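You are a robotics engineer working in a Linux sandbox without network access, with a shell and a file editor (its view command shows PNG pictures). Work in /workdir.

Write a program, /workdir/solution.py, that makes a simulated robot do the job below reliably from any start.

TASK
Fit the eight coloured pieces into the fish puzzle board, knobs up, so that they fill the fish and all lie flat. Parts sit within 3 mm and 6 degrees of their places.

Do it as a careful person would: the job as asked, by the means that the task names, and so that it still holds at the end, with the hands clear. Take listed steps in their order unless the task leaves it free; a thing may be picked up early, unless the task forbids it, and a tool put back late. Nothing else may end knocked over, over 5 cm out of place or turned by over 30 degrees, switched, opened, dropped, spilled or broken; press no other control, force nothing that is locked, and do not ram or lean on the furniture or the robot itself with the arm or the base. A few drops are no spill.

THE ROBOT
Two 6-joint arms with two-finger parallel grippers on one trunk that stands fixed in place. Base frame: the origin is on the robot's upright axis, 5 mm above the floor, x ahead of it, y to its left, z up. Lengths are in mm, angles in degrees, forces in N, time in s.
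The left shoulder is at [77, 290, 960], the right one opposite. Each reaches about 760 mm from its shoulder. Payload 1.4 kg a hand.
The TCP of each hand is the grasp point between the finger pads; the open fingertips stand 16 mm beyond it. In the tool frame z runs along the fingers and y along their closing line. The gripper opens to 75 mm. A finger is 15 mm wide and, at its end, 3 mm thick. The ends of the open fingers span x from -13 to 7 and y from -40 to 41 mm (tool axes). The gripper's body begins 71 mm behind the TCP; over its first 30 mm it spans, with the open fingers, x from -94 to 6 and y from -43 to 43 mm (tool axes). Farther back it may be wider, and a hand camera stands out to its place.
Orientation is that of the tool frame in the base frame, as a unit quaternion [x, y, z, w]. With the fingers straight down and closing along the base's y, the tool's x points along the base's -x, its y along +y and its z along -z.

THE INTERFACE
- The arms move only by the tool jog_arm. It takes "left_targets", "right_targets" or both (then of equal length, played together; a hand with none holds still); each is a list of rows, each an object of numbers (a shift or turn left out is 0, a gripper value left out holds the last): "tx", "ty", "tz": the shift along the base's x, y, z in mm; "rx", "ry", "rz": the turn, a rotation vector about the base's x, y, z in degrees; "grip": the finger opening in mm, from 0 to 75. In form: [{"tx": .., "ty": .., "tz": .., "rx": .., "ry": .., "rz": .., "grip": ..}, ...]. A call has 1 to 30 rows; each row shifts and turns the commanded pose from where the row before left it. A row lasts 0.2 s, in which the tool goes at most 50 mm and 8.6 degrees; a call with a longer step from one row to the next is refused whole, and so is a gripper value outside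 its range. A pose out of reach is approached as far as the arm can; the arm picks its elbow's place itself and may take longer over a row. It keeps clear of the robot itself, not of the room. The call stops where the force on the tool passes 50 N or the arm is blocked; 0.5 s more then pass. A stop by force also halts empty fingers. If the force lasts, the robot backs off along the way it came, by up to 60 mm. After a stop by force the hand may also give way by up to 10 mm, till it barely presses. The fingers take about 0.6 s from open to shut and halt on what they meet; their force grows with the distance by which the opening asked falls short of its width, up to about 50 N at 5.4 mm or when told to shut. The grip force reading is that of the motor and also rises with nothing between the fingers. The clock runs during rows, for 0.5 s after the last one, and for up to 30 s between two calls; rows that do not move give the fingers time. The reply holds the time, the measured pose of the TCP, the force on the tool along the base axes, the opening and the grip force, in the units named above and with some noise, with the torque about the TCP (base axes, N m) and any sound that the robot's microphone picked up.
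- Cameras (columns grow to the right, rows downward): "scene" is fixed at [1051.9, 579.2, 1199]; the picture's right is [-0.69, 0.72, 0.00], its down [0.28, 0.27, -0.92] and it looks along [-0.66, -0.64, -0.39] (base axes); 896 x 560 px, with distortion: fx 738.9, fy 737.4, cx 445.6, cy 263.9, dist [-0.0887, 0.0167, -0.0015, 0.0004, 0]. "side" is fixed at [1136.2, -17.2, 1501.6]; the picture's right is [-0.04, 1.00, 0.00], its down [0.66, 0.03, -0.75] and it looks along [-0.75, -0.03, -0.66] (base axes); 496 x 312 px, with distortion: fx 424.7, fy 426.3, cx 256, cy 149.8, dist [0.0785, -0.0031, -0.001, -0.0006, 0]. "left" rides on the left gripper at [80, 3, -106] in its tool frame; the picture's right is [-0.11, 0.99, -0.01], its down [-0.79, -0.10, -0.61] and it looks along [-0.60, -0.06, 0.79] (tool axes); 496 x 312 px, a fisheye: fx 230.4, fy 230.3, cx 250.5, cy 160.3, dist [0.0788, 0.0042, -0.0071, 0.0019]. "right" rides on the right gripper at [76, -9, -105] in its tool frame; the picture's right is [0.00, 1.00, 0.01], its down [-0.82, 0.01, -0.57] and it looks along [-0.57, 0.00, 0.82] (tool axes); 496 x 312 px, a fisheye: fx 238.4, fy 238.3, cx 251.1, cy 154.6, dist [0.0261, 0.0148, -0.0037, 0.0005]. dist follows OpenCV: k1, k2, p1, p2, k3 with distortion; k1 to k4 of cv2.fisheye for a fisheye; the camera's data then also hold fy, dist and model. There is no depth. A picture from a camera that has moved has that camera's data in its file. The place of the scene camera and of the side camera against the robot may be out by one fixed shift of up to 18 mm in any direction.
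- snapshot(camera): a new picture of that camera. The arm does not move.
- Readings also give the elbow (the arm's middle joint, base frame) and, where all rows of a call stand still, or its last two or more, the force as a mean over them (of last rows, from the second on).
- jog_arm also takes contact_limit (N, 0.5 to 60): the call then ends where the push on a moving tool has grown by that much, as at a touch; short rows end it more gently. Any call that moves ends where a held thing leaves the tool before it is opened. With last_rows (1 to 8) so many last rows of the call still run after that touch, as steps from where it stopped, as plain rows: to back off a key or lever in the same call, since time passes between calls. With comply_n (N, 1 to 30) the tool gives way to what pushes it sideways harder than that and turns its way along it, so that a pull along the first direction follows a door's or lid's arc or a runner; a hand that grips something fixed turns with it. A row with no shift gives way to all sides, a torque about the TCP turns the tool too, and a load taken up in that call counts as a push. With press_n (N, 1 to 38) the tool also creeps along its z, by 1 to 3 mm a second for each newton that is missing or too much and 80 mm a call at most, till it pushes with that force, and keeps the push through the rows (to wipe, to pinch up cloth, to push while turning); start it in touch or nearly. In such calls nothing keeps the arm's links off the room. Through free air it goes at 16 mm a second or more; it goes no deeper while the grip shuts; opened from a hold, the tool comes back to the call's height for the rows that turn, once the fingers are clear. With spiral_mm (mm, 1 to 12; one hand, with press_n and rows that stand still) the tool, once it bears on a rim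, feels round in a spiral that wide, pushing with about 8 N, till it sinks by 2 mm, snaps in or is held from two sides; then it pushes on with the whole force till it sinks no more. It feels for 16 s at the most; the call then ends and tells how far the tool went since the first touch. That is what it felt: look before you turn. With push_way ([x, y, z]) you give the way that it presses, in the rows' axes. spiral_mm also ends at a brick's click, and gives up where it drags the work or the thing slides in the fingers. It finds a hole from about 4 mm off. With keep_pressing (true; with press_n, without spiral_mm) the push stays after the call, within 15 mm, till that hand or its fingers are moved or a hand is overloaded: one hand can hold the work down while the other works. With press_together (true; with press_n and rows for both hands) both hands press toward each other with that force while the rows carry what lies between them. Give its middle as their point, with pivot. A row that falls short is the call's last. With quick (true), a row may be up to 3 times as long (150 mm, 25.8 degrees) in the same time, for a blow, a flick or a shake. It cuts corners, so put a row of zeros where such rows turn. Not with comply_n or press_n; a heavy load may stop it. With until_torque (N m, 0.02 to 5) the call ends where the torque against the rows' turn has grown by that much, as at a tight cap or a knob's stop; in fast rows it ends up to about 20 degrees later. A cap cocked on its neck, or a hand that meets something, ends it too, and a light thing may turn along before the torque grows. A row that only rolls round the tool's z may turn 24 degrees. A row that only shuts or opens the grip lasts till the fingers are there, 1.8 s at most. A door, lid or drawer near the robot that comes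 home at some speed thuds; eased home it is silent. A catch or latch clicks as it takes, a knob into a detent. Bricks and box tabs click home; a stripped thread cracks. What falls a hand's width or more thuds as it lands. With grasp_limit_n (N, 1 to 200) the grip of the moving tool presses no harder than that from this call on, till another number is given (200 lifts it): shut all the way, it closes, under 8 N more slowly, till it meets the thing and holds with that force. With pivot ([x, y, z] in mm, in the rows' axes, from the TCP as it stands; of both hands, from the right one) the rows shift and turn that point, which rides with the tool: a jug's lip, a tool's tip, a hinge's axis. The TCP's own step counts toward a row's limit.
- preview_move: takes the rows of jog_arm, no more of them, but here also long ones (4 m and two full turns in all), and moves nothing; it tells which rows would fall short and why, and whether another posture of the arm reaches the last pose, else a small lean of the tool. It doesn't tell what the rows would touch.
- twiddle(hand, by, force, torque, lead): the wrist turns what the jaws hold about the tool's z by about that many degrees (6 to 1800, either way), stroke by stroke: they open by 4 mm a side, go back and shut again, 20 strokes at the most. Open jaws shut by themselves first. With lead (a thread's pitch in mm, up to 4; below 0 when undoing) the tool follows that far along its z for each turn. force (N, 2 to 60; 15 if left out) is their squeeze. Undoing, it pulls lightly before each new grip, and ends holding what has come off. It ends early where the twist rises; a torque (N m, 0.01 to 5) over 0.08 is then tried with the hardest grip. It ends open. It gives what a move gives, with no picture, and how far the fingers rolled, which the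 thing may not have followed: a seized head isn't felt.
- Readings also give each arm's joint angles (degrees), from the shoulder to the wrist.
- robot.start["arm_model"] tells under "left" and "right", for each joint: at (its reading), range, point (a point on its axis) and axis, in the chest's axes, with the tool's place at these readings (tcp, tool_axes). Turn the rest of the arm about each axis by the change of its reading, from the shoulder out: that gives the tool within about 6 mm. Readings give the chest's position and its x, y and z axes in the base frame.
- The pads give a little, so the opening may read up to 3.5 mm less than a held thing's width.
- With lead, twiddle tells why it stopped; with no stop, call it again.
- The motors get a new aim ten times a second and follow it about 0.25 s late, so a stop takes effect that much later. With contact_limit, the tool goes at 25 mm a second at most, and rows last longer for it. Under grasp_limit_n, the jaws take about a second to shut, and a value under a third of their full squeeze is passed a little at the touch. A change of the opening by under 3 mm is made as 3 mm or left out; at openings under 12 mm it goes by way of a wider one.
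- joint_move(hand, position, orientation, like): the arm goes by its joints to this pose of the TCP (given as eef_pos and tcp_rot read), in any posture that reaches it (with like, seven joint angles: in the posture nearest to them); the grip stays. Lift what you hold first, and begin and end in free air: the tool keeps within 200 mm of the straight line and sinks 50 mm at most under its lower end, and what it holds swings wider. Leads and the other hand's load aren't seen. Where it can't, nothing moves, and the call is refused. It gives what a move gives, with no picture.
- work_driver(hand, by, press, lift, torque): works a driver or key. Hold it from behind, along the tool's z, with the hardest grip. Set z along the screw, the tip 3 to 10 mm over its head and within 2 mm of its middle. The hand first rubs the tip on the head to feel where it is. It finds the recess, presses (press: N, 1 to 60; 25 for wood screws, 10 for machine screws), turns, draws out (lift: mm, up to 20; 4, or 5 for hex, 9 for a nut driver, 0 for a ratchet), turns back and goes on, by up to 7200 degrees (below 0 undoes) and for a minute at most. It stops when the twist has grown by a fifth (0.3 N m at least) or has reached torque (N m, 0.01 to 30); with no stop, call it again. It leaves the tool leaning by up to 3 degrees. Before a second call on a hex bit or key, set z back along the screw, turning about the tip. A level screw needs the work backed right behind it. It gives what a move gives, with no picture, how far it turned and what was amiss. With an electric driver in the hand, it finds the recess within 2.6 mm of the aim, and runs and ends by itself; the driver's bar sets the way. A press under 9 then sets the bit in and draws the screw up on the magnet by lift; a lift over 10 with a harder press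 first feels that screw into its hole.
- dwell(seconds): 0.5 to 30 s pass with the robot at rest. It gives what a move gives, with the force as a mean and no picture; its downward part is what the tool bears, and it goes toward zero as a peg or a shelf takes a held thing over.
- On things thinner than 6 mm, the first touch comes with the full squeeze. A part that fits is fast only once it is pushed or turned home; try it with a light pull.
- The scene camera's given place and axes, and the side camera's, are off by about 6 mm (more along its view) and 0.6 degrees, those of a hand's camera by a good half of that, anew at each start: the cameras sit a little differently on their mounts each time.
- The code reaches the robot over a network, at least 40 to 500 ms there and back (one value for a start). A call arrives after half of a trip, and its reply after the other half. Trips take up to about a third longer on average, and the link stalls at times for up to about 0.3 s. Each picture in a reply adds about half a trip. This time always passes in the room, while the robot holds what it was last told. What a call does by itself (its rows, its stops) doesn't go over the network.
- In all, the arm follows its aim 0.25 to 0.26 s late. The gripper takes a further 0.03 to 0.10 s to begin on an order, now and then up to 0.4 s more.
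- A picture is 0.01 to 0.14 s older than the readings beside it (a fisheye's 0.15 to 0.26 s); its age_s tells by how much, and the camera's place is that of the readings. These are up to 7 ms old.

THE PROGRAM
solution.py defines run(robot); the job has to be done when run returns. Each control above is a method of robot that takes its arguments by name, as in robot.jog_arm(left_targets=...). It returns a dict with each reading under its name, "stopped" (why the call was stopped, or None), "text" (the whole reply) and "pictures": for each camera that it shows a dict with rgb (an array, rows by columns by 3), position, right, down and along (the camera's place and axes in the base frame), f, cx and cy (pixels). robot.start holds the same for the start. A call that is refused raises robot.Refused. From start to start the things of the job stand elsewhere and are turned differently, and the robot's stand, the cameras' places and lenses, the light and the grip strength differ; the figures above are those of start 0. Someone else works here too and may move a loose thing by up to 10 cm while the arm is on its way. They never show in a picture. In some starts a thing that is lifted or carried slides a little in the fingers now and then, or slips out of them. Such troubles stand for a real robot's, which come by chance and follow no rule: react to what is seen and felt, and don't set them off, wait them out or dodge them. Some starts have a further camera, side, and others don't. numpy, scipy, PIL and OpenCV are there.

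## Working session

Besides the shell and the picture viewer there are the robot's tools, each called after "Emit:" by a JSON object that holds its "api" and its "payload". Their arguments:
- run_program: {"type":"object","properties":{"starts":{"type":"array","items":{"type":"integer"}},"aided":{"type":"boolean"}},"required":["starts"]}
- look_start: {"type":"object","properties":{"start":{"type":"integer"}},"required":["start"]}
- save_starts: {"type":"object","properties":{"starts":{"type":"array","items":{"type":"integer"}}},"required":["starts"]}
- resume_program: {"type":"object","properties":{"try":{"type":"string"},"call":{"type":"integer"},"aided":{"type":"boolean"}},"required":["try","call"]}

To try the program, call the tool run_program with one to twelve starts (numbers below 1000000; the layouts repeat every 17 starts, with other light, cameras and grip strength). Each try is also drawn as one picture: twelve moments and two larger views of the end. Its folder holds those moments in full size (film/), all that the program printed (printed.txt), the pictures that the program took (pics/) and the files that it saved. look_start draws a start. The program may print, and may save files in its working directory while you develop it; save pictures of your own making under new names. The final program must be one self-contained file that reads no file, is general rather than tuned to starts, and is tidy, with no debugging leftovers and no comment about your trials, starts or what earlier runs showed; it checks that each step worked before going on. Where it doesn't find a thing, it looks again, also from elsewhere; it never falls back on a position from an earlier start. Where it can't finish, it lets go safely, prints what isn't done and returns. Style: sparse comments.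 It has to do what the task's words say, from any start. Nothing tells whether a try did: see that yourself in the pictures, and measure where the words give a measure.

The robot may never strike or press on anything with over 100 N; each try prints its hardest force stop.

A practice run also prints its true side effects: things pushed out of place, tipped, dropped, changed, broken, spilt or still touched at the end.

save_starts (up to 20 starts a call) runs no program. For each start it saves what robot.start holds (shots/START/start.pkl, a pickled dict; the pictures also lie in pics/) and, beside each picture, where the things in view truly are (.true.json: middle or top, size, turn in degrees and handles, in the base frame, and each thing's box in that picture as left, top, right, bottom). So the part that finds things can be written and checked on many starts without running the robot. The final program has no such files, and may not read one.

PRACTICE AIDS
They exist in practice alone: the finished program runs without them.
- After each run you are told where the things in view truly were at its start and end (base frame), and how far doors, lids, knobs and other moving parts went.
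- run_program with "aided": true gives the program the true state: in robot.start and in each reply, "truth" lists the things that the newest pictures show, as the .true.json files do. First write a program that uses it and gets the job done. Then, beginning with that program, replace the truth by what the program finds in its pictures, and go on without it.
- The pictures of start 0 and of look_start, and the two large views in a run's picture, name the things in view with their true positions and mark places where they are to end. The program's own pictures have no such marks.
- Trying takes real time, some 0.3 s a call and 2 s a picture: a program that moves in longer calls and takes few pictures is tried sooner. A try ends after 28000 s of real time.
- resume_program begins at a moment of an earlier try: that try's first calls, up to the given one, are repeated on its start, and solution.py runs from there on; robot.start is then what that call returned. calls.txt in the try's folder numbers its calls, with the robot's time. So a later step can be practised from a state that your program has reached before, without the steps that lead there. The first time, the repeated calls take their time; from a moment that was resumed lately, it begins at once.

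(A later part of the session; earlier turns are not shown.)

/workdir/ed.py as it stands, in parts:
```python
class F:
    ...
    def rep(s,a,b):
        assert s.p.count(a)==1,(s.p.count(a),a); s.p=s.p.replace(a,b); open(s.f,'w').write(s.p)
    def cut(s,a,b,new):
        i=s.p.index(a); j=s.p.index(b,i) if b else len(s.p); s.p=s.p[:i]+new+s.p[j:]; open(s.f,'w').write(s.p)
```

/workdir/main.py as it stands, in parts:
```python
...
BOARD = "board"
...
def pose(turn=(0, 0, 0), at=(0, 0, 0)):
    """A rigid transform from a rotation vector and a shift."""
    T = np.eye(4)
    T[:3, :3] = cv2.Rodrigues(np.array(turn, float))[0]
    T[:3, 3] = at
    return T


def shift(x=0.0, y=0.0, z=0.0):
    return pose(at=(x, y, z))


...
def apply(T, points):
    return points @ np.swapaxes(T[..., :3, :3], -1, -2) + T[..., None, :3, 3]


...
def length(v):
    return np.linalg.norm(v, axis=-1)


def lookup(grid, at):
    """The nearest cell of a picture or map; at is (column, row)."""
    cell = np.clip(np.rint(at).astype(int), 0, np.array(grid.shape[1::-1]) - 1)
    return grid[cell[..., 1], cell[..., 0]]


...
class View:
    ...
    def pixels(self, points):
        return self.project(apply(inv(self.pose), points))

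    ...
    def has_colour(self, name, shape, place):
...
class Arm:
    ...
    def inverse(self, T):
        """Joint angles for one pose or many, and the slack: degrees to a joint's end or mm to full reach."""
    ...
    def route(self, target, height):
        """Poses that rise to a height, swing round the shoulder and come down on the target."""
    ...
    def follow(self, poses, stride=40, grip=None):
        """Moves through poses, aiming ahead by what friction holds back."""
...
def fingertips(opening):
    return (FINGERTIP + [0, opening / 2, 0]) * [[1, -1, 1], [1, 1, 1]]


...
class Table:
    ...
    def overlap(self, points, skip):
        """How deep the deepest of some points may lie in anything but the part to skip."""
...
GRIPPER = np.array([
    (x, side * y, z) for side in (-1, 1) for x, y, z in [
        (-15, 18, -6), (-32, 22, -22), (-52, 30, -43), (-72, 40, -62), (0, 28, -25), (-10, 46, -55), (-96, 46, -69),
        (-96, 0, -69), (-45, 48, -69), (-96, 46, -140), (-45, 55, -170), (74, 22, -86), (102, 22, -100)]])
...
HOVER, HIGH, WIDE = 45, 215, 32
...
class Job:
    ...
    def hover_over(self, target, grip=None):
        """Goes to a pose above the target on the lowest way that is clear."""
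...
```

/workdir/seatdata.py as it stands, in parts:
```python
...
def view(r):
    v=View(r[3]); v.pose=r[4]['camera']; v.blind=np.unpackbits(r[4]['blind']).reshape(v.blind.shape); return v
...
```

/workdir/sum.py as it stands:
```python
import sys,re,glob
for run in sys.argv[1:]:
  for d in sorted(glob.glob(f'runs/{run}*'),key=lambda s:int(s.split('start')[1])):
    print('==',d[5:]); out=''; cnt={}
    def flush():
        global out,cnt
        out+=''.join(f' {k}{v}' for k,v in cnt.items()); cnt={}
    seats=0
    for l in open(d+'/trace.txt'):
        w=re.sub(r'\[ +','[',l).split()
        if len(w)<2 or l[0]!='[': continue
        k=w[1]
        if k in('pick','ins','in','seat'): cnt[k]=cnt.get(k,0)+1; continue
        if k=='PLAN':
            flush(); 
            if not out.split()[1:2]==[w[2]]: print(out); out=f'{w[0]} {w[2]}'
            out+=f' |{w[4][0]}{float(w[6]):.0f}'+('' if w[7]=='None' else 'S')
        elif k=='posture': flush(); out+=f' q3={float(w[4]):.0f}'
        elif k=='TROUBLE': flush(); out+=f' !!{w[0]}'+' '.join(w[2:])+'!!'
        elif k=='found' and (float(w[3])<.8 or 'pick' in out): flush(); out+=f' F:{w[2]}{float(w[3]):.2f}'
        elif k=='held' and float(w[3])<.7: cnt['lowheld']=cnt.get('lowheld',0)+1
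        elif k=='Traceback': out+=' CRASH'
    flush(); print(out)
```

```bash
cd /workdir && cat src/p3.py
```

```text
def fingertips(opening):
    return (FINGERTIP + [0, opening / 2, 0]) * [[1, -1, 1], [1, 1, 1]]


def find_fingertips(views):
    """The pixels of both fingertips: the fingers stay dark while the background changes. None if unclear."""
    arm, zoom = views[0].arm, 4
    light = np.max([view.image.mean(2) for view in views], 0)
    light = cv2.resize(light, None, fx=zoom, fy=zoom, interpolation=cv2.INTER_CUBIC)
    found = []
    for tip in fingertips(arm.opening):
        inner = tip + [-8, 6 * np.sign(tip[1]), -45]
        expected, inner = (views[0].project(apply(inv(arm.mount), np.array([tip, inner]))) + 0.5) * zoom - 0.5
        near = cv2.circle(np.zeros(light.shape, np.uint8), np.rint(expected).astype(int), 30 * zoom, 1, -1) > 0
        dark, bright = np.percentile(light[near], [2, 50])
        _, blobs, stats, _ = cv2.connectedComponentsWithStats((near & (light < (dark + bright) / 2)).astype(np.uint8))
        if len(stats) < 2 or bright < dark + 30:
            return None
        finger = np.argwhere(blobs == 1 + stats[1:, cv2.CC_STAT_AREA].argmax())[:, ::-1]
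        out = finger @ (expected - inner) / length(expected - inner)
        found.append((finger[out > out.max() - 1.5 * zoom].mean(0) + 0.5) / zoom - 0.5)
    return np.array(found)


class Table:
    """What is known of the work: the parts' size and places, and the room around them."""

    CELL = 8
    CORNER = np.array([120, -760])
    CELLS = np.dstack(np.meshgrid(np.arange(95), np.arange(190))) * CELL + CORNER

    def __init__(self):
        self.z = TABLE_GUESS
        self.places = {}
        self.seated, self.lost = [], set(PIECES)
        self.work_area = np.zeros(self.CELLS.shape[:2], np.uint8)
        self.heights = np.full(self.work_area.shape, 170.0)
        self.set_scale(1.0)

    def set_scale(self, scale):
        self.scale, self.depth = scale, (BOARD_TOP - FLOOR) * scale
        self.shapes = {name: Shape(name, scale) for name in (BOARD, *PIECES)}

    def home(self, name):
        return self.places[BOARD] @ self.shapes[name].home

    def group(self, name, place):
        """The places and doubts for fitting a loose piece, or the board with the pieces in it."""
        if name != BOARD:
            return {name: place}, {name: LYING if self.lies_flat(place) else doubt(5, 3, 4, 10)}
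        places = {other: place @ inv(self.places[BOARD]) @ self.places[other] for other in self.seated}
        return {BOARD: place, **places}, {BOARD: FIXED, **dict.fromkeys(places, SEATED)}

    def lies_flat(self, place):
        return abs(place[2, 3] - self.z) + tilt_of(place) < 1

    def sight_board(self, view):
        """The board's pose as one picture shows it, wherever it lies; None if it doesn't show."""
        shape, tries = self.shapes[BOARD], [(shift(450, 0, self.z), 420, 180, 5)]
        if BOARD in self.places:
            tries.insert(0, (self.places[BOARD], 70, 12, 3))
        for guess, reach, turn, cell in tries:
            for _, place in view.search(shape, guess, reach, turn, cell, 3):
                place = view.fit(self.shapes, {BOARD: place}, {BOARD: FREE}, FIXED, (12, 10, 8, 6, 4))[1][BOARD]
                camera, _, shares = view.fit(self.shapes, *self.group(BOARD, place), FREE, (6, 4, 3, 2, 2))
                if shares[BOARD] > (0.74 if self.seated else 0.8):
                    return view.pose @ inv(camera) @ place
        return None

    def calibrate(self, arms, sightings, tips):
        """Solves for the arms' errors, the table's height and the parts' size. Returns each sighting's misfit."""
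        board = self.places[BOARD]
        first = np.r_[board[:2, 3], TABLE_GUESS, yaw_of(board), 1.0, np.radians(([0] * 12 + [0.4, 0.8]) * 2)]
        arm_spread = np.r_[np.radians([1.5, 1, 1.5, 2.5, 2.5, 3]), doubt(3, 3, 0.4, 0.4), np.radians([0.3, 0.8])]
        spread = np.r_[100, 100, 20, 1, 0.05, arm_spread, arm_spread]
        whitening = []
        for view, seen in sightings:
            J = view.arm.jacobian(view.q)
            J[:3] += np.cross(J[3:].T, board[:3, 3] - view.arm.tool(view.q)[:3, 3]).T
            blur = doubt(0.4, 0.4, 0.15, 0.1) * max(1, length(seen[:3, 3]) / 280) ** 2
            whitening.append(inv(np.linalg.cholesky(J @ J.T * np.radians(0.15) ** 2 + np.diag(blur**2))))

        def misfits(x):
            x = first + x * spread
            for arm, errors in zip(arms, x[5:].reshape(2, -1)):
                arm.set_errors(errors)
            grow = np.diag([x[4]] * 3 + [1])
            return np.array([
                white @ difference(view.arm.tool(view.q) @ view.arm.mount @ grow @ seen @ inv(grow), flat(*x[:4]))
                for white, (view, seen) in zip(whitening, sightings)])

        def residuals(x):
            parts = [x, misfits(x).ravel()]
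            for view, uv in tips:
                expected = view.project(apply(inv(view.arm.mount), fingertips(view.arm.opening)))
                parts.append((expected - uv).ravel() / 0.5)
            return np.concatenate(parts)

        x = least_squares(residuals, np.zeros(len(first)), loss="soft_l1", f_scale=2, max_nfev=25, ftol=1e-4).x
        solved = first + x * spread
        self.places[BOARD], self.z = flat(*solved[:4]), solved[2]
        self.set_scale(solved[4])
        return length(misfits(x))

    def find_piece(self, name, view, planes, reach, spread):
        """The best match for a piece that lies about in one of some planes, as (share of its edges, place)."""
        shape, best = self.shapes[name], (0.0, None)
        found = [match for plane in planes for match in view.search(shape, plane, reach, 180, 2, 12)]
        found = [match for match in found if match[0] > 0.2 and view.has_colour(name, shape, match[1])]
        for _, place in sorted(found, key=score, reverse=True)[:12]:
            _, places, shares = view.fit(self.shapes, {name: place}, {name: spread}, FIXED, (5, 4, 3, 2, 2))
            if shares[name] > best[0] and self.has_room(places[name]):
                best = shares[name], places[name]
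        return best

    def find_lying(self, name, view):
        below = view.pose[:2, 3] + view.pose[:2, 2] * (view.pose[2, 3] - self.z) * 0.8
        share, place = self.find_piece(name, view, [shift(*below, self.z)], 220, doubt(5, 0.5, 0.3, 10))
        return share, None if place is None else level(place, self.z)

    def find_perched(self, name, view, near):
        """Looks for a piece that lies on the board or leans on something."""
        tilts = [(0, 0, 0)] + [(t * np.cos(a), t * np.sin(a), 0) for t in (0.2, 0.42) for a in np.arange(8) * np.pi / 4]
        return self.find_piece(name, view, [pose(tilt, (*near, self.z + 18)) for tilt in tilts], 90, doubt(6, 8, 8, 10))

    def over_board(self, place):
        x, y = (inv(self.places[BOARD]) @ place)[:2, 3]
        return cv2.pointPolygonTest(self.shapes[BOARD].corners.astype(np.float32), (x, y), False) >= 0

    def has_room(self, place):
        """Whether a piece can be there: on the table before the robot, and not within the board's body."""
        x, y, z = place[:3, 3]
        return 150 < x < 780 and abs(y) < 700 and z > self.z + (8 if self.over_board(place) else -8)

    def heights_over_floor(self, name, place):
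        return apply(inv(self.home(name)) @ place, self.shapes[name].lower)[:, 2]

    def sight_seat(self, name, view, board):
        """Fits a piece flat into its place: the share of its outline found, that outline, and the view's slant."""
        shape, home = self.shapes[name], board @ self.shapes[name].home
        places, doubts = self.group(BOARD, board)
        places[name], doubts[name] = home, doubt(1, 0.001, 0.001, 1.5)
        camera, places, shares = view.fit(self.shapes, places, doubts, doubt(1, 1, 0.2, 0.2), (4, 3, 3, 3), None, 1.7)
        edges = view.visible_edges(self.shapes, {part: inv(camera) @ place for part, place in places.items()}, name)[0]
        off, eye = inv(home) @ places[name], (inv(home) @ camera)[:3, 3]
        there = np.sum(edges[:, 2] > 1) > 0.6 * len(shape.upper) and view.has_colour(name, shape, home)
        trace('seat', name, round(shares[name], 2), there, untwist(off)[[0, 1, 5]] * [1, 1, 57.3], eye[:2] / eye[2]) #DEV
        there = there and length(off[:2, 3]) < 2.5 and abs(yaw_of(off)) < np.radians(3.5)
        return shares[name] * there, apply(off, shape.upper)[:, :2], eye[:2] / (eye[2] - shape.top)

    def seat_flaw(self, name, sights):
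        """0 once two views agree that a piece lies flat in its place; else up to 1, the worse it seems to sit."""
        best, earlier = 0.0, []
        for view, board in sights:
            share, outline, slant = self.sight_seat(name, view, board)
            best = max(best, share)
            if share > 0.7:
                for other_outline, other_slant in earlier:
                    base = slant - other_slant
                    trace('parallax', length(base), ((other_outline - outline) @ base).max() / (base @ base)) #DEV
                    if length(base) > 0.55 and ((other_outline - outline) @ base).max() < 2 * base @ base:
                        return 0.0
                earlier.append((outline, slant))
        return 1 - 0.9 * best

    def note_seat(self, name, sits):
        if sits and name not in self.seated:
            off = np.eye(4) if name in self.lost else inv(self.home(name)) @ self.places[name]
            self.places[name] = self.home(name) @ level(off)
            self.seated.append(name)
            self.lost.discard(name)
        elif not sits and name in self.seated:
            self.seated.remove(name)
            self.lost.add(name)

    def move_board(self, place):
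        change = level(place, self.z) @ inv(self.places[BOARD])
        for name in BOARD, *self.seated:
            self.places[name] = change @ self.places[name]

    def footprint(self, name):
        outline = (apply(self.places[name], self.shapes[name].corners @ np.eye(2, 3))[:, :2] - self.CORNER) / self.CELL
        return cv2.fillPoly(np.zeros(self.work_area.shape, np.uint8), [np.rint(outline).astype(np.int32)], 1)

    def map_room(self, views):
        """Bounds the height of everything else: the air is free wherever the pale table shows through it."""
        levels = np.arange(0, 171, 10)
        free = np.zeros((len(levels), *self.work_area.shape), bool)
        for view in views:
            lit = view.image[(view.blind == 0) & (view.image.min(2) >= np.percentile(view.image.min(2), 80))]
            balanced = view.image / np.median(lit, 0)
            pale = ((balanced.min(2) > 0.76 * balanced.max(2)) & (balanced.min(2) > 0.33)).astype(np.uint8)
            for name, place in self.places.items():
                shape = self.shapes[name]
                uv = view.pixels(apply(place, np.r_[shape.upper, shape.lower, [[0, 0, shape.knob_top or 0]]]))
                hull = cv2.convexHull(np.rint(uv).astype(np.int32))
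                if name == BOARD or view.has_colour(name, shape, place):
                    cv2.polylines(cv2.fillConvexPoly(pale, hull, 1), [hull], True, 1, 7)
            pale = cv2.morphologyEx(pale, cv2.MORPH_OPEN, disc(1))
            pale = cv2.morphologyEx(pale, cv2.MORPH_CLOSE, disc(4)) > view.blind
            for layer, height in zip(free, levels):
                layer |= lookup(pale, view.pixels(self.CELLS @ np.eye(2, 3) + [0, 0, self.z + height]))
        free[-1] = True
        heights = cv2.morphologyEx(levels[free.argmax(0)].astype(np.uint8), cv2.MORPH_OPEN, disc(2))
        covered = np.argwhere(sum(map(self.footprint, self.places)))[:, ::-1].astype(np.int32)
        heights[:, : covered[:, 0].min()] = 0
        cv2.fillConvexPoly(self.work_area, cv2.convexHull(covered), 1)
        self.heights = cv2.GaussianBlur(cv2.dilate(heights, disc(1)).astype(float), (0, 0), 0.8)

    def overlap(self, points, skip):
        """How deep the deepest of some points may lie in anything but the part to skip."""
        heights = self.heights.copy()
        for name, place in self.places.items():
            shape, base = self.shapes[name], place[2, 3] - self.z
            if name != skip:
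                heights = np.maximum(heights, self.footprint(name) * (base + shape.top))
                if shape.knob_top:
                    heights = np.maximum(heights, (length(self.CELLS - place[:2, 3]) < 12) * (base + shape.knob_top))
        below = lookup(heights, (points[..., :2] - self.CORNER) / self.CELL)
        return np.maximum(below + self.z - points[..., 2], 0).max(-1)

    def free_spots(self, name):
        """Places on the table where a piece can lie at any turn."""
        taken = (self.heights > 5) | (cv2.dilate(self.work_area, disc(5)) == 0)
        for other in self.places.keys() - {name}:
            taken |= self.footprint(other) > 0
        room = cv2.distanceTransform((~taken).astype(np.uint8), cv2.DIST_L2, 5) * self.CELL
        cells = self.CELLS[::3, ::3][room[::3, ::3] > self.shapes[name].radius + 14]
        return np.array([shift(*cell, self.z) for cell in cells]).reshape(-1, 4, 4)

    def gaps(self, name, place, others):
        """The distances, seen from above, between the outline of a piece and other parts."""
        shape, gaps = self.shapes[name], []
        for other in others:
            relative = level(inv(self.places[other]) @ place)
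            gaps.append(self.shapes[other].smooth_distance(apply(relative, shape.lower)[:, :2]))
        return np.min(gaps, 0)

    def roomiest(self, name, others):
        """The pose near a piece's home that keeps it farthest from other parts."""
        home = self.home(name)

        def tightness(x):
            gaps = self.gaps(name, home @ flat(x[0], x[1], 0, x[2] / 40), others)
            return 0.15 * np.log(np.exp(-gaps / 0.15).sum()) + 0.1 * x @ x

        x = minimize(tightness, np.zeros(3), method="L-BFGS-B", options={"eps": 0.01, "maxiter": 12}).x
        return home @ flat(x[0], x[1], 0, x[2] / 40)
```

```bash
cd /workdir && head -260 src/p4.py
```

```text
STATIONS = (310, 60, 0), (280, 240, -8), (275, 440, -7), (440, 460, 7), (460, 250, 6), (440, 60, 12)
SEARCH_POINTS = np.array([(x, y) for x in (230, 410, 590) for y in range(-500, 501, 200)])

# Points around the fingers, the gripper's body and the hand camera, in the tool's frame.
GRIPPER = np.array([
    (x, side * y, z) for side in (-1, 1) for x, y, z in [
        (-15, 18, -6), (-32, 22, -22), (-52, 30, -43), (-72, 40, -62), (0, 28, -25), (-10, 46, -55), (-96, 46, -69),
        (-96, 0, -69), (-45, 48, -69), (-96, 46, -140), (-45, 55, -170), (74, 22, -86), (102, 22, -100)]])
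PAD = np.array([2.0, 0.0, 7.0])
YAWS, LEANS = np.arange(0, 360, 10), np.array([-10, 0, 8, 15, 21, 26, 31, 36, 41, 45])
HOVER, HIGH, WIDE = 45, 215, 32
WRIST, LOWERING, WHOLE_ARM = [3, 4, 5], [1, 3, 4, 5], [0, 1, 2, 3, 4, 5]
PRESS = np.radians([0, 0.25, 0, 0, 0, 0])
TRIES = 6

# How a piece may have moved in the fingers: its swing, the doubt about its tilt, and how unlikely that is.
SWINGS = (0, 0.25, 0.1), (0, 4, 0.17), (15, 4, 0.22), (-15, 4, 0.22), (30, 4, 0.3), (-30, 4, 0.3)


class Job:
    def __init__(self, robot):
        self.robot = robot
        self.arms = [Arm(robot, "left"), Arm(robot, "right")]
        self.arm = self.origin = None
        self.table = Table()
        self.failed, self.clearest = {}, {}
        self.random = np.random.default_rng(0)

    def go_high(self, x, y, lean, yaw=0):
        arm, z = self.arm, self.table.z + HIGH
        arm.drift = np.eye(4)
        arm.follow(arm.route(tool_pose((x, arm.side * y, z), arm.side * yaw, lean), z), grip=None if arm.held else 75)

    def use(self, arm):
        """Only one arm is over the table at a time; the other waits at its side."""
        if self.arm not in (None, arm):
            self.go_high(260, 420, 5, 25)
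        self.arm = arm
        if arm:
            arm.settle_aim()

    def survey(self, arm):
        self.use(arm)
        for station in STATIONS:
            with suppress(Trouble):
                self.go_high(*station)
                yield arm.look()

    def views_of(self, arm, centre, count, lowest=125, nearest=None):
        """Looks at a point from above, then from the most different postures among so many nearest ones."""
        self.use(arm)
        arm.drift = np.eye(4)
        draws = self.random.uniform([-250, -300, lowest, -140, -20], [80, 300, 230, 140, 35], (9000, 5))
        draws = draws[draws[:, 2] > np.interp(length(draws[:, :2]), [100, 220], [lowest, 205])]
        poses = np.array([tool_pose(np.r_[centre, self.table.z] + d[:3], *d[3:]) for d in draws])
        q, slack = arm.inverse(poses)
        seen = apply(inv(poses @ arm.mount), np.r_[centre, self.table.z][None])[:, 0]
        bearing = seen[:, :2] / length(seen)[:, None]
        good = (slack > 8) & (length((bearing - [0, -0.15]) / [0.4, 0.2]) < 1) & (seen[:, 2] > 0)
        good &= (poses[:, 0, 3] > min(300, centre[0])) & (arm.side * poses[:, 1, 3] > -150) & (abs(q[:, 5]) < 1.5)
        good = np.flatnonzero(good)[length(seen[good]).argsort()[:nearest]]
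        q, poses = q[good] * [2, 2, 1, 1, 1, 0.5], poses[good]
        apart = 1e3 - length((poses @ arm.mount)[:, :2, 3] - centre) - length(seen[good])
        for _ in range(min(count, len(q))):
            chosen = apart.argmax()
            apart = np.minimum(apart, length(q - q[chosen]))
            with suppress(Trouble):
                height = arm.tool()[2, 3] if length(arm.tool()[:2, 3] - centre) < 220 else self.table.z + HIGH
                arm.follow(arm.route(poses[chosen], max(poses[chosen, 2, 3], height)), grip=75)
                yield arm.look()

    def sightings(self, views):
        """The board as each view shows it, in the camera's frame and at nominal size."""
        table, found = self.table, []
        for view in views:
            place = table.sight_board(view)
            trace('sight', view.arm.hand, None if place is None else place[:3, 3]) #DEV
            if place is not None:
                table.places[BOARD] = level(place, table.z)
                seen = inv(view.pose) @ place
                seen[:3, 3] /= table.scale
                found.append((view, seen))
        return found

    def get_bearings(self):
        """Calibrates the arms on the board, then finds the pieces and the room around them."""
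        table = self.table
        for arm in self.arms[::-1]:
            self.use(arm)
        views = [view for arm in self.arms for view in self.survey(arm)]
        sightings = self.sightings(views[::-1])
        if not sightings:
            raise Trouble("the board is not to be seen")
        table.calibrate(self.arms, sightings, [])
        for _ in range(3):
            closer = [view for arm in self.arms[::-1] for view in self.views_of(arm, table.places[BOARD][:2, 3], 6)]
            sightings += self.sightings(closer)
            own_views = [[view for view in views + closer if view.arm is arm] for arm in self.arms]
            tips = [(own[0], find_fingertips(own)) for own in own_views]
            misfits = table.calibrate(self.arms, sightings, [tip for tip in tips if tip[1] is not None])
            trace('calibrated', table.z, table.scale, table.places[BOARD][:3, 3], misfits) #DEV
            if np.mean(misfits < 12) > 0.7:
                break
            sightings = sightings[-1:]
        for view in views + closer:
            view.pose = view.arm.tool(view.q) @ view.arm.mount
        for name in PIECES:
            if not self.spot_piece(name, views):
                with suppress(Trouble):
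                    self.locate(name)
        table.map_room(views + closer)
        keep(kind='state', errors=[a.errors for a in self.arms], scale=table.scale, z=table.z, places=table.places, heights=table.heights) #DEV

    def spot_piece(self, name, views, near=None):
        """Goes through views until one shows the piece clearly; tells whether it was found."""
        table, best = self.table, (0.5 if name == "white" else 0.68, None)
        for view in views:
            matches = [best, table.find_lying(name, view)]
            if near is not None and matches[1][0] < 0.85:
                share, place = table.find_perched(name, view, near)
                matches.append((share - 0.08, place))
            best = max(matches, key=score)
            if best[0] > 0.8:
                break
        trace('found', name, best[0], None if best[1] is None else (best[1][:3, 3], tilt_of(best[1]))) #DEV
        if best[1] is not None:
            table.places[name] = best[1]
            table.lost.discard(name)
        return best[1] is not None

    def arm_for(self, point):
        return self.arm if self.arm.side * point[1] > -60 else self.arms[int(point[1] < 0)]

    def locate(self, name):
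        """Looks for a piece around where it was last, then all over the table."""
        last = self.table.places.get(name, self.table.places[BOARD])[:2, 3]
        if name in self.table.places and self.spot_piece(name, self.views_of(self.arm_for(last), last, 3, 185), last):
            return
        points = sorted(SEARCH_POINTS, key=lambda point: (point[1] * last[1] < 0, length(point - last)))
        if not self.spot_piece(name, (view for p in points for view in self.views_of(self.arm_for(p), p, 2, 205))):
            raise Trouble(f"the {name} piece is not to be seen")

    def board_sights(self, name, count):
        """Views of the board or of a piece's place in it, each with the board's pose. The board may have moved."""
        table = self.table
        centre = (table.places[BOARD] if name == BOARD else table.home(name))[:2, 3]
        for view in self.views_of(self.arm_for(centre), centre, count, 115, 60):
            board = table.sight_board(view)
            if board is not None:
                table.move_board(board)
                yield view, board

    def seat_flaw(self, name, sights=()):
        return self.table.seat_flaw(name, chain(sights, self.board_sights(name, 6)))

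    def inspect(self):
        """Sees whether all pieces in the board still sit. Only the worst is redone, as it may hide the others."""
        sights = list(self.board_sights(BOARD, 3))
        if not sights:
            raise Trouble("the board is not to be seen")
        flaw, name = max([(self.seat_flaw(name, sights), name) for name in self.table.seated], default=(0, None))
        if flaw:
            self.table.note_seat(name, False)

    def grasps(self, name):
        """The tool's poses on a knob for all yaws and leans, in the piece's frame."""
        poses = np.array([[tool_pose((0, 0, 0), yaw, lean) for lean in LEANS] for yaw in YAWS])
        points = apply(poses, np.array([PAD, (5.5, 0, 16), (-9, 0, 16)]))
        poses[..., :2, 3] = -points[..., 0, :2]
        poses[..., 2, 3] = self.table.shapes[name].top + 2.5 - points[..., 2].min(-1)
        return poses

    def stance_costs(self, arm, name, poses, fine=False):
        """How awkward it is to work in each of some tool poses; infinite where it can't be done."""
        q, slack = arm.inverse(poses)
        points = apply(poses, GRIPPER)
        cost = (np.maximum(22 - slack, 0) / 7) ** 2 + self.table.overlap(points - [0, 0, 3], name) / 3
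        cost += (np.maximum(200 - points[..., 0].min(-1), 0) / 35) ** 2
        # A nearly straight elbow is unsteady.
        cost += (np.maximum(75 - np.degrees(q[..., 2]), 0) / (13 if fine else 35)) ** 2
        return np.where((slack > 8) & (arm.inverse(shift(z=25) @ poses)[1] > 5), cost, np.inf)

    def plan(self, name):
        """The next leg of a piece's way home, as (arm, grasp, place to put it down or None for home)."""
        table = self.table
        grasps, spots = self.grasps(name), table.free_spots(name)
        turned = (np.arange(len(YAWS))[:, None] + np.arange(len(YAWS))) % len(YAWS)
        options, there, onward = [], [], []
        for arm in self.arms:
            take = self.stance_costs(arm, name, table.places[name] @ grasps) + ((LEANS - 8) / 35) ** 2
            put = self.stance_costs(arm, name, table.home(name) @ grasps, True) + (LEANS / 14) ** 2
            for failed in self.failed.get((name, arm), []):
                take += 4 * (np.trace(grasps[..., :3, :3] @ failed[:3, :3].T, axis1=2, axis2=3) > 2.85)
            best = np.unravel_index((take + put).argmin(), take.shape)
            options.append(((take + put)[best], arm, grasps[best], None))
            if len(spots):
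                at_spots = self.stance_costs(arm, name, spots[:, None, None] @ grasps)[:, turned]
                there.append(take + at_spots)
                onward.append((at_spots + put).min((2, 3)))
        for arm, cost in zip(self.arms, there):
            cost = cost + np.min(onward, 0)[..., None, None] + 3
            spot, turn, *best = np.unravel_index(cost.argmin(), cost.shape)
            options.append((cost.min(), arm, grasps[tuple(best)], spots[spot] @ flat(0, 0, 0, np.radians(YAWS[turn]))))
        cost, *leg = min(options, key=score)
        trace('PLAN', name, cost, leg[0].hand, 'lean', -np.degrees(np.arcsin(leg[1][2, 0])), None if leg[2] is None else leg[2][:2, 3]) #DEV
        if cost == np.inf:
            raise Trouble(f"the {name} piece or its place is out of reach")
        return leg

    def hover_over(self, target, grip=None):
        """Goes to a pose above the target on the lowest way that is clear."""
        arm, table = self.arm, self.table
        arm.drift = np.eye(4)
        points = np.r_[GRIPPER, fingertips(arm.opening)]
        if arm.held:
            points = np.r_[points, apply(arm.in_hand, table.shapes[arm.held].lower[::10])]
        routes = [arm.route(shift(z=HOVER) @ target, table.z + height) for height in (70, 90, 110, 135, 165, 205)]
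        risks = [table.overlap(apply(route, points) - [0, 0, 12], arm.held).sum() for route in routes]
        arm.follow(routes[np.argmin(risks + 3 * np.arange(len(routes)))], 25 if arm.held else 40, grip)

    def rise(self, height=HOVER):
        self.arm.straight(shift(z=height) @ self.arm.tool())

    def carrying(self):
        return self.arm.held and self.arm.opening > 3

    def track_held(self, view):
        """Finds the held piece in the picture again; it may have slid or swung in the fingers."""
        arm, shapes, name = self.arm, self.table.shapes, self.arm.held
        if not self.carrying():
            raise Trouble(f"the {name} piece has slipped out")

        def refine(guess, slide, tilt, penalty):
            _, places, shares = view.fit(shapes, {name: guess}, {name: doubt(slide, slide, tilt, 3 * slide)}, FIXED,
                                         (7, 5, 3, 2, 2) if slide > 1 else (3, 2, 2))
            return shares[name] - penalty, places[name]

        expected = arm.tool() @ arm.in_hand #DEV
        matches = [refine(arm.tool() @ arm.in_hand, 0.2, 0.2, 0)]
        for swing, tilt, penalty in SWINGS:
            swung = arm.tool() @ shift(*PAD) @ pose((0, np.radians(swing), 0)) @ shift(*-PAD) @ arm.in_hand
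            guesses = [swung] + [place for _, place in view.search(shapes[name], swung, 10, 30, 1, 3)]
            matches += [refine(guess, 2, tilt, penalty) for guess in guesses]
            share, place = max(matches, key=score)
            if share > 0.68 or matches[0][0] > 0.55:
                break
        trace('held', name, round(share, 2), np.argmax([m[0] for m in matches]), untwist(inv(expected) @ place) * [1, 1, 1, 57.3, 57.3, 57.3], arm.opening) #DEV
        if share > 0.48:
            arm.in_hand = inv(arm.tool()) @ place

    def observe(self, anchor, afresh=False):
        """Looks at the board or a loose piece and updates where it, the hand and what that holds are."""
        arm, table, view = self.arm, self.table, self.arm.look()

        def match(guess):
            places, doubts = table.group(anchor, guess)
            if arm.held:
                places[arm.held], doubts[arm.held] = arm.tool() @ arm.in_hand, doubt(0.15, 0.15, 0.15, 0.3)
```

```bash
cd /workdir && tail -n +261 src/p4.py; cat t48.py; cat build.py
```

```text
            return view.fit(table.shapes, places, doubts, doubt(3, 3, 0.5, 0.5), (6, 4, 3, 2, 2), arm.held)

        fits = [] if afresh else [match(table.places[anchor])]
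        if afresh or any(fits[0][2][name] < self.clearest[name] - 0.08 for name in (anchor, arm.held) if name):
            if arm.held:
                self.track_held(view)
            found = view.search(table.shapes[anchor], table.places[anchor], 15, 4 if anchor == BOARD else 15, 1.3, 3)
            fits = [match(guess) for guess in [table.places[anchor]] + [place for _, place in found]]
        camera, places, shares = max(fits, key=lambda fit: fit[2][anchor])
        keep(kind='view', hand=arm.hand, camera=camera, places=places, shares=shares, blind=np.packbits(view.blind), held=arm.held, scale=table.scale, tool=camera @ inv(arm.mount)) #DEV
        if shares[anchor] < 0.5:
            trace('lost', anchor, shares) #DEV
            raise Trouble(f"lost sight of the {anchor}" + " piece" * (anchor != BOARD))
        self.clearest = {name: max(share, 0 if afresh else self.clearest[name] - 0.02) for name, share in shares.items()}
        # A mismatch along the table is put down to the parts, one in height or tilt to the arm.
        slide = level(view.pose @ inv(camera) @ places[anchor]) @ inv(level(places[anchor]))
        table.places.update({name: slide @ place for name, place in places.items()})
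        arm.drift, view.pose = slide @ camera @ inv(view.pose) @ arm.drift, slide @ camera
        if arm.held:
            arm.in_hand = inv(arm.tool()) @ table.places[arm.held]
        self.sh = shares #DEV
        return view

    def pick(self, name, grasp):
        arm, table = self.arm, self.table
        self.hover_over(table.places[name] @ grasp, WIDE)
        if not self.observe(name, True).has_colour(name, table.shapes[name], table.places[name]):
            raise Trouble(f"the {name} piece is not where it was")
        arm.straight(shift(z=2) @ table.places[name] @ grasp)
        for step in range(12):
            self.observe(name, step == 0)
            error = difference(table.places[name] @ grasp @ shift(*PAD), arm.tool() @ shift(*PAD))
            closing = arm.tool()[:3, 1]
            across, between = np.cross(closing, error[:3])[2], closing @ error[:3]
            trace('pick', error * [1, 1, 1, 57.3, 57.3, 57.3], round(self.sh[name], 2), arm.drift[2] @ arm.tool()[:, 3] - arm.tool()[2, 3]) #DEV
            if max(abs(across), abs(between) / 1.5, -error[2], error[2] - 0.5) < 1.3 + 0.12 * step:
                break
            low = error[2] > 1.5
            wanted = arm.correction(error, arm.tool()[:3, 3], WRIST if -1.3 < error[2] < 1.8 else LOWERING)
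            arm.nudge(wanted, not low, relief=low * (1.0 * (wanted[1] == 0) + 0.1 * step))
        else:
            raise Trouble(f"could not bring the fingers to the {name} knob")
        arm.play([arm.q], 0)
        arm.held, arm.in_hand = name, inv(arm.tool()) @ shift(*-closing * between) @ table.places[name]
        if not -4.5 < arm.opening - 2 * table.shapes[name].knob_radius < 2:
            self.release()
            raise Trouble(f"the fingers missed the {name} knob")
        self.origin = table.places[name]
        self.track_held(arm.look())
        self.rise()

    def release(self):
        arm = self.arm
        if arm.held:
            self.table.places[arm.held], arm.held = arm.tool() @ arm.in_hand, None
            arm.play([arm.q], 2 * KNOB_RADIUS * self.table.scale + 3)
            arm.grip(WIDE - 6)
        self.rise()

    def put_down(self, spot):
        arm, name = self.arm, self.arm.held
        self.hover_over(spot @ inv(arm.in_hand))
        self.track_held(arm.look())
        arm.straight(shift(z=-2) @ spot @ inv(arm.in_hand), 7)
        self.release()
        self.table.places[name] = spot
        self.observe(name, True)

    def set_aside(self, rank):
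        """Puts the held piece down at the easiest free spot, or at the next easiest ones."""
        arm, table = self.arm, self.table
        spots = table.free_spots(arm.held)[:, None] @ np.array([flat(0, 0, 0, yaw) for yaw in np.radians(YAWS)])
        if table.lies_flat(self.origin):
            spots = np.r_[spots, [[self.origin] * len(YAWS)]]
        cost = self.stance_costs(arm, arm.held, spots @ inv(arm.in_hand))
        cost += length(spots[..., :2, 3] - arm.tool()[:2, 3]) / 200
        if np.isfinite(cost).any(1).sum() <= rank:
            raise Trouble(f"no room to put the {arm.held} piece down")
        spot = cost.min(1).argsort()[rank]
        self.put_down(spots[spot, cost[spot].argmin()])

    def empty_hand(self):
        """Sets a held piece aside or, failing that, on what is below it, and lifts the hand clear."""
        arm, table = self.arm, self.table
        for rank in range(3):
            with suppress(Trouble):
                if self.carrying():
                    self.rise(25)
                    self.set_aside(rank)
        with suppress(Trouble):
            if self.carrying():
                underside = apply(arm.tool() @ arm.in_hand, table.shapes[arm.held].lower)
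                self.rise(table.overlap(underside - [0, 0, 2 * HIGH], arm.held) - 2 * HIGH)
        self.release()

    def steer_in(self, offset):
        """Lowers the held piece between its neighbours, then into the recess. False if it stays on an edge."""
        arm, table, name = self.arm, self.table, self.arm.held
        shape, lowest, last_off = table.shapes[name], np.inf, np.inf
        presses = stalls = drags = shoves = 0
        neighbours = [other for other in table.seated if table.gaps(name, table.home(name), [other]).min() < 5]
        arm.straight(shift(z=(shape.top if neighbours else table.depth) + 5) @ table.home(name) @ inv(arm.in_hand), 7)
        for step in range(40):
            self.observe(BOARD, step == 0)
            place = table.places[name]
            heights = table.heights_over_floor(name, place)
            upper = bool(neighbours) and heights.mean() > shape.top - 1.5
            error = difference(offset @ (table.roomiest(name, neighbours) if upper else table.home(name)), place)
            gap = table.gaps(name, inv(offset) @ place, neighbours if upper else [BOARD]).min()
            off = length(error[:2]) + 0.7 * abs(error[5]) * shape.radius
            clear = heights.min() - (shape.top if upper else table.depth)
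            if heights.mean() < lowest - 0.6:
                lowest, presses, stalls = heights.mean(), 0, 0
            if stalls > 3 and heights.mean() < lowest + 0.8:
                clear = min(clear, 0)
            drags, last_off = (drags + 1) * (abs(off - last_off) < 0.25 * off), np.inf
            trace('ins', error * [1, 1, 1, 57.3, 57.3, 57.3], 'gap %.2f clear %.1f sh %.2f %.2f' % (gap, clear, self.sh[BOARD], self.sh[name]), presses, drags) #DEV

            def turns(joints, sink=0.0):
                return arm.correction(np.r_[error[:2], -sink, error[3:]], place[:3, 3], joints)

            if heights.max() < table.depth - 2.3 or heights.mean() < 1.3:
                if off < 0.9 or shoves == 3:
                    return True
                trace('in', error * [1, 1, 1, 57.3, 57.3, 57.3]) #DEV
                lowest, shoves = np.inf, shoves + 1
                arm.nudge(turns(WRIST), False, 0.8 + 0.3 * shoves)
            elif presses > 3 or drags > 4:
                return False
            elif clear > 2.5 and length(error[3:5]) > np.radians(1.5 + 0.1 * step):
                arm.nudge(turns(WHOLE_ARM, max(0, clear - 5)))
            elif off < 0.4 + 0.015 * step or (gap > 0.25 and off < 1.5 / (1 + presses)) or clear > 3.5:
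                stalls, presses = stalls + 1, presses + (clear < 1)
                if clear >= 1:
                    arm.nudge(turns(LOWERING, np.interp(clear, [1, 2, 5, 10], [1.3, 2, 2.5, 6])))
                elif presses < 3:
                    arm.nudge(PRESS, False, 0.8 + 0.2 * presses)
                else:
                    arm.wiggle(PRESS * presses / 2)
            else:
                touching, last_off = clear < 0.8 or drags > 1, off
                arm.nudge(turns(WRIST), not touching, 1 + 0.15 * drags, touching * (1 + 0.2 * drags))
        return False

    def insert(self):
        arm, table, name = self.arm, self.table, self.arm.held
        self.hover_over(table.home(name) @ inv(arm.in_hand))
        self.observe(BOARD, True)
        if self.clearest[name] < 0.4 or tilt_of(table.places[name]) > 15:
            raise Trouble(f"the {name} piece hangs askew in the fingers")
        trace('posture', np.degrees(arm.inverse(table.home(name) @ inv(arm.in_hand))[0])) #DEV
        for attempt in range(4):
            if self.steer_in(shift(*0.6 * (attempt > 0) * np.array([np.cos(2.1 * attempt), np.sin(2.1 * attempt)]))):
                break
            self.rise(15)
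        else:
            raise Trouble(f"the {name} piece does not go in")
        self.release()
        table.note_seat(name, True)
        view = self.observe(BOARD, True)
        table.note_seat(name, not self.seat_flaw(name, [(view, table.places[BOARD])]))

    def fit_piece(self, name):
        if name in self.table.lost:
            self.locate(name)
        for _ in range(4):
            arm, grasp, spot = self.plan(name)
            self.use(arm)
            self.failed.setdefault((name, arm), []).append(grasp)
            self.pick(name, grasp)
            if spot is None:
                return self.insert()
            self.put_down(spot)
            self.failed[name, arm].pop()

    def recover(self, name):
        """Empties the hand after a step has failed, and looks at what a carried piece may have done to the board."""
        table, carried = self.table, self.arm.held
        self.empty_hand()
        if name not in table.seated:
            table.lost.add(name)
        if carried and table.over_board(table.places[name]):
            table.note_seat(name, not self.seat_flaw(name))
        elif carried or name in table.seated:
            self.inspect()

    def work(self):
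        table, tries = self.table, dict.fromkeys(PIECES, 0)
        self.get_bearings()

        def waiting():
            return [name for name in PIECES if name not in table.seated and tries[name] < TRIES]

        def turn_of(name):
            in_the_way = name in table.places and table.over_board(table.places[name])
            return not in_the_way, tries[name] >= TRIES / 2

        while waiting():
            name = min(waiting(), key=turn_of)
            tries[name] += 1
            try:
                self.fit_piece(name)
            except Trouble as trouble:
                print(f"Trying again: {trouble}.")
                trace('TROUBLE', trouble) #DEV
                with suppress(Trouble):
                    self.recover(name)
            if not waiting():
                self.inspect()
        if len(table.seated) < len(PIECES):
            raise Trouble("too many tries have failed")


def run(robot):
    job = Job(robot)
    try:
        job.work()
        print("All eight pieces lie flat in the board.")
    except (Trouble, robot.Refused) as trouble:
        missing = [f"the {name} piece" for name in PIECES if name not in job.table.seated]
        print(f"Giving up: {trouble}. Not done: {', '.join(missing) or 'the last check'}.")
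    with suppress(Trouble, robot.Refused):
        if job.arm.held:
            job.empty_hand()
    with suppress(Trouble, robot.Refused):
        job.use(None)
from vw import *
import sys,pickle,os
from multiprocessing import Pool
def prep(run):
    f=f'my/room_{run}.pkl'
    if os.path.exists(f): return pickle.load(open(f,'rb'))
    C,D=load(run); J=job(run); st=[d for d in D if d['kind']=='state'][0]; V=[]; box={}
    for n in range(1,st['n']+1):
        if C[n][0]=='snapshot':
            v=raw(run,J,n); V.append((list(C[n][2]['pictures'].values())[0],v.pose,np.packbits(v.blind)))
            for x in C[n][2]['truth']:
                if 'foot_top_z' in x and 'size' in x and 'puzzle' not in x['name'] and 'flap' not in x['name']: box[x['name'],round(x['centre'][0])]=x
    out=dict(V=V,box=box,st=st,start=C[0][2]['pictures']); pickle.dump(out,open(f,'wb')); return out
def setup(run):
    d=prep(run); t=Table(); st=d['st']; t.set_scale(st['scale']); t.z=st['z']; t.places=dict(st['places']); V=[]
    for p,T,b in d['V']:
        v=View(p); v.pose=T; v.blind=np.unpackbits(b).reshape(v.blind.shape); V.append(v)
    H=np.zeros(t.heights.shape)
    for x in d['box'].values():
        P=apply(inv(flat(*x['centre'][:2],0,np.radians(x.get('yaw',0)))),t.CELLS@np.eye(2,3))
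        H=np.maximum(H,(np.abs(P[...,:2])<np.array(x['size'][:2])/2).all(-1)*(x['foot_top_z'][1]-t.z))
    return t,V,H
def one(run):
    t,V,H=setup(run); t.map_room(V); near=cv2.dilate(t.work_area,disc(8))>0
    miss=((H>40)&(t.heights<H-20)&near).sum(); false=((cv2.dilate(H,disc(3))==0)&(t.heights>5)&(t.work_area>0)).sum()
    im=np.dstack([t.heights*1.5,t.work_area*70,H*1.5]).clip(0,255).astype(np.uint8)[::-1].transpose(1,0,2)[::-1].copy()
    im=cv2.resize(im,None,fx=1.5,fy=1.5); cv2.putText(im,run[4:],(3,138),0,.4,(255,255,255))
    return run,miss,((H>40)&near).sum(),false,im
if __name__=='__main__':
    with Pool(2) as p: R=p.map(one,[r for r in runs(*sys.argv[1:]) if r!='020_start28'],1)
    print('; '.join(f"{r[0].replace('_start','_')} {r[1]}/{r[2]} f{r[3]}" for r in R)); print(sum(r[1] for r in R),sum(r[3] for r in R))
    ims=[r[4] for r in R]
    while len(ims)%5: ims.append(ims[0]*0)
    cv2.imwrite('my/c.png',np.vstack([np.hstack(ims[i:i+5]) for i in range(0,len(ims),5)]))
import sys,glob,re
src=''.join(open(f).read() for f in sorted(glob.glob('/workdir/src/p*.py')))
open('/workdir/main.py','w').write(src)
if len(sys.argv)>1 and sys.argv[1]=='final':
    open('/workdir/solution.py','w').write(''.join(l for l in src.splitlines(True) if '#DEV' not in l))
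elif len(sys.argv)>1 and sys.argv[1]=='dev':
    open('/workdir/solution.py','w').write(src+'''
import sys; sys.path.append('/workdir')
import rec
run=rec.wrap(run,globals())
''')
elif len(sys.argv)>1 and sys.argv[1]=='inj':
    open('/workdir/solution.py','w').write(src+'''
import sys; sys.path.append('/workdir')
import rec,inj
inj.inject(globals())
run=rec.wrap(run,globals())
''')
```

```bash
cd /workdir && cat ed.py | head -20 && python - <<'E'
from ed import F
f=F(3)
f.rep('''                if name == BOARD or view.has_colour(name, shape, place):
                    cv2.polylines(cv2.fillConvexPoly(pale, hull, 1), [hull], True, 1, 7)
''','''                cv2.polylines(cv2.fillConvexPoly(pale, hull, 1), [hull], True, 1, 7)
''')
f.rep('''            for layer, height in zip(free, levels):
                layer |= lookup(pale, view.pixels(self.CELLS @ np.eye(2, 3) + [0, 0, self.z + height]))
''','''            near = length(self.CELLS - view.pose[:2, 3]) < NEAR
            for layer, height in zip(free, levels):
                layer |= near & lookup(pale, view.pixels(self.CELLS @ np.eye(2, 3) + [0, 0, self.z + height]))
''')
E
for n in 450 380 320; do python build.py; sed -i "s/< NEAR/< $n/" main.py; echo $n; python t48.py 020 025 028 029 | head; done
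```

```text
class F:
    def __init__(s,n): s.f=f'/workdir/src/p{n}.py'; s.p=open(s.f).read()
    def rep(s,a,b):
        assert s.p.count(a)==1,(s.p.count(a),a); s.p=s.p.replace(a,b); open(s.f,'w').write(s.p)
    def cut(s,a,b,new):
        i=s.p.index(a); j=s.p.index(b,i) if b else len(s.p); s.p=s.p[:i]+new+s.p[j:]; open(s.f,'w').write(s.p)
450
020_2 0/144 f17; 020_5 18/128 f0; 020_6 3/91 f0; 020_7 4/52 f0; 020_8 3/6 f0; 020_9 3/17 f0; 020_10 6/204 f4; 025_3 2/17 f0; 025_5 20/128 f0; 025_11 6/61 f1; 025_12 1/56 f17; 025_13 4/150 f0; 025_14 0/127 f9; 028_34 2/138 f1; 028_35 3/199 f3; 028_37 2/21 f0; 028_38 6/133 f4; 028_40 16/114 f0; 028_41 0/55 f0; 028_45 7/61 f0; 028_49 13/90 f0; 029_36 0/163 f12; 029_39 12/125 f0; 029_42 3/6 f0; 029_43 3/17 f0; 029_44 26/197 f7; 029_50 0/87 f0; 029_55 2/133 f5
165 80
380
020_2 0/144 f17; 020_5 16/128 f3; 020_6 1/91 f0; 020_7 4/52 f0; 020_8 3/6 f0; 020_9 3/17 f0; 020_10 6/204 f4; 025_3 1/17 f0; 025_5 19/128 f3; 025_11 6/61 f3; 025_12 1/56 f22; 025_13 4/150 f0; 025_14 0/127 f9; 028_34 2/138 f1; 028_35 2/199 f9; 028_37 1/21 f0; 028_38 1/133 f4; 028_40 16/114 f0; 028_41 0/55 f0; 028_45 6/61 f1; 028_49 13/90 f10; 029_36 0/163 f13; 029_39 9/125 f2; 029_42 2/6 f0; 029_43 1/17 f0; 029_44 17/197 f10; 029_50 0/87 f0; 029_55 2/133 f6
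136 117
320
020_2 0/144 f48; 020_5 12/128 f3; 020_6 1/91 f0; 020_7 3/52 f0; 020_8 2/6 f0; 020_9 3/17 f0; 020_10 2/204 f5; 025_3 1/17 f0; 025_5 15/128 f3; 025_11 6/61 f3; 025_12 0/56 f23; 025_13 2/150 f0; 025_14 0/127 f9; 028_34 2/138 f3; 028_35 2/199 f28; 028_37 0/21 f4; 028_38 1/133 f5; 028_40 16/114 f0; 028_41 0/55 f4; 028_45 6/61 f1; 028_49 11/90 f11; 029_36 0/163 f14; 029_39 9/125 f4; 029_42 2/6 f0; 029_43 0/17 f0; 029_44 4/197 f10; 029_50 0/87 f0; 029_55 0/133 f6
100 184
```

```bash
cd /workdir && python - <<'E'
from ed import F
f=F(3)
f.rep('< NEAR','< 350')
f=F(4)
f.cut('    def hover_over','    def rise','''    def hover_over(self, target, grip=None):
        """Goes to a pose above the target on a clear way: a low one with a piece, else a high one."""
        arm, table = self.arm, self.table
        arm.drift = np.eye(4)
        points = np.r_[GRIPPER, fingertips(arm.opening)]
        heights = (205, 165, 135, 110, 90, 70)
        if arm.held:
            points, heights = np.r_[points, apply(arm.in_hand, table.shapes[arm.held].lower[::10])], heights[::-1]
        routes = np.array([arm.route(shift(z=HOVER) @ target, table.z + height) for height in heights])
        risks = table.overlap(apply(routes, points) - [0, 0, 12], arm.held).sum(1)
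        risks += 100 * np.maximum(3 - arm.inverse(routes)[1], 0).max(1) + 3 * np.arange(len(routes))
        arm.follow(routes[risks.argmin()], 25 if arm.held else 40, grip)

''')
E
python build.py; cat tr.sh; python sum.py 029 | head -40
```

```text
#!/bin/bash
# tr.sh run from to
grep -v sight runs/$1/trace.txt | awk -v a=${2:-0} -v b=${3:-99999} '{n=substr($1,2)+0} n>=a&&n<=b' | sed -E 's/([0-9]\.[0-9]{2})[0-9]+/\1/g; s/ +/ /g; s/\[ /[/g; s/np.float64//g; s/([^0-9])0\./\1./g' | cut -c1-170
== 029_start36

[60] yellow |l8 pick2 ins8 seat5 |l0 pick2 q3=80 ins5 seat2
[140] teal |l-10 pick2 q3=69 ins16 seat3
[194] white |l0 pick2 q3=71 ins13 seat3
[245] orange |r8 pick3 ins6 seat7 |r0 pick4 q3=101 ins20 in2 seat3
[362] blue |r0 pick2 !![377]the blue piece has slipped out!! seat6 F:blue0.93 |r0 pick2 q3=89 ins10 seat3
[447] red |r0 !![450]the right arm stopped: out of reach!! |r-10 pick2 !![470]the red piece has slipped out!! seat6 F:red0.89 |r0 pick2 q3=103 ins17 in1 seat2
[547] green |r0 pick2 q3=72 ins22 lowheld1 in1 seat2
[611] purple |r0 pick2 ins12 seat21
== 029_start39

[58] yellow |r26S pick3 |r36 pick3 ins10 seat7 F:yellow0.87 |r36 pick3 q3=56 ins10 in1 seat2
[173] teal |l8S pick2 |r26 pick2 ins13 seat7 F:teal0.80 |r26 pick2 q3=63 ins8 in1 seat3
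[294] white |l36 pick1 q3=58 ins27 in1 seat2
[367] orange |r21 !![372]lost sight of the orange piece!! |r-10 pick2 !![392]the orange piece has slipped out!! seat6 F:orange0.78 |r21 pick2 q3=67 ins16 in1 seat3
[471] blue |r0 pick2 !![483]the right arm stopped: stopped in row 10 (right hand): the held thing left the tool; the commanded pose is now the measured one!! seat8 F:blue0.90 |r8 pick3 q3=65 ins16 seat2
[549] red |l21 pick2 q3=65 ins10 in1 seat3
[591] green |r0 pick2 !![606]the green piece has slipped out!! seat6 F:green0.92 |r8 pick2 q3=67 ins12 seat2
[669] purple |l-10 pick3 q3=50 ins18 lowheld1 seat22
== 029_start42

[59] yellow |r0 pick1 ins18 seat3
[117] teal |r0 !![120]lost sight of the teal piece!! |r-10 pick4 !![141]the right arm stopped: stopped in row 9 (right hand): the held thing left the tool; the commanded pose is now the measured one!! seat2 F:teal0.94 |r15 pick2 ins8 seat7 F:teal0.85 |r0 pick2 q3=91 ins14 seat3
[256] white |l8S pick2 !![270]the left arm stopped: stopped in row 26 (left hand): the held thing left the tool; the commanded pose is now the measured one!! seat4 F:white0.95 |r0 pick2 ins11 seat7 F:white0.90 |r0 pick2 q3=102 ins17 in1 seat2
[401] orange |r0 pick3 q3=78 ins10 seat3
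[444] blue |r8 pick2 q3=75 ins14 seat3
[493] red |r0 pick2 !![507]the red piece has slipped out!! seat6 F:red0.93 |r15 pick1 q3=66 ins35 seat2
[617] green |l8S pick2 |r0 pick3 q3=80 ins18 in3 lowheld1 seat2
[696] purple |l8S pick2 |r0 pick2 !![730]the purple piece has slipped out!! seat6 F:purple0.91 |r0 pick3 q3=85 ins18 in1 seat19
== 029_start43

[57] yellow |l8S pick2 |r45 pick2 q3=77 ins23 in1 seat2
[144] teal |r26 pick3 ins6 seat2
[178] white |r15 !![181]lost sight of the white piece!! |r0 pick2 q3=64 ins21 lowheld5 seat4
[252] orange |l31S pick2 |r-10 pick5 ins6 seat7 F:orange0.78 |r0 pick2 q3=61 ins12 lowheld1 in1 seat3
[375] blue |r21 pick2 !![391]the blue piece has slipped out!! seat6 F:blue0.88 |r21 pick2 q3=69 ins11 seat3
[457] red |r15 pick4 ins4 seat7 |r-10 pick3 q3=68 ins20 seat3
[567] green |l8S pick3 |r26 pick2 !![605]the green piece has slipped out!! seat6 F:green0.84 |r31 pick2 q3=61 ins34 in1 seat3
[715] purple |r31S pick2 |r0 pick4 q3=84 ins13 seat18
```

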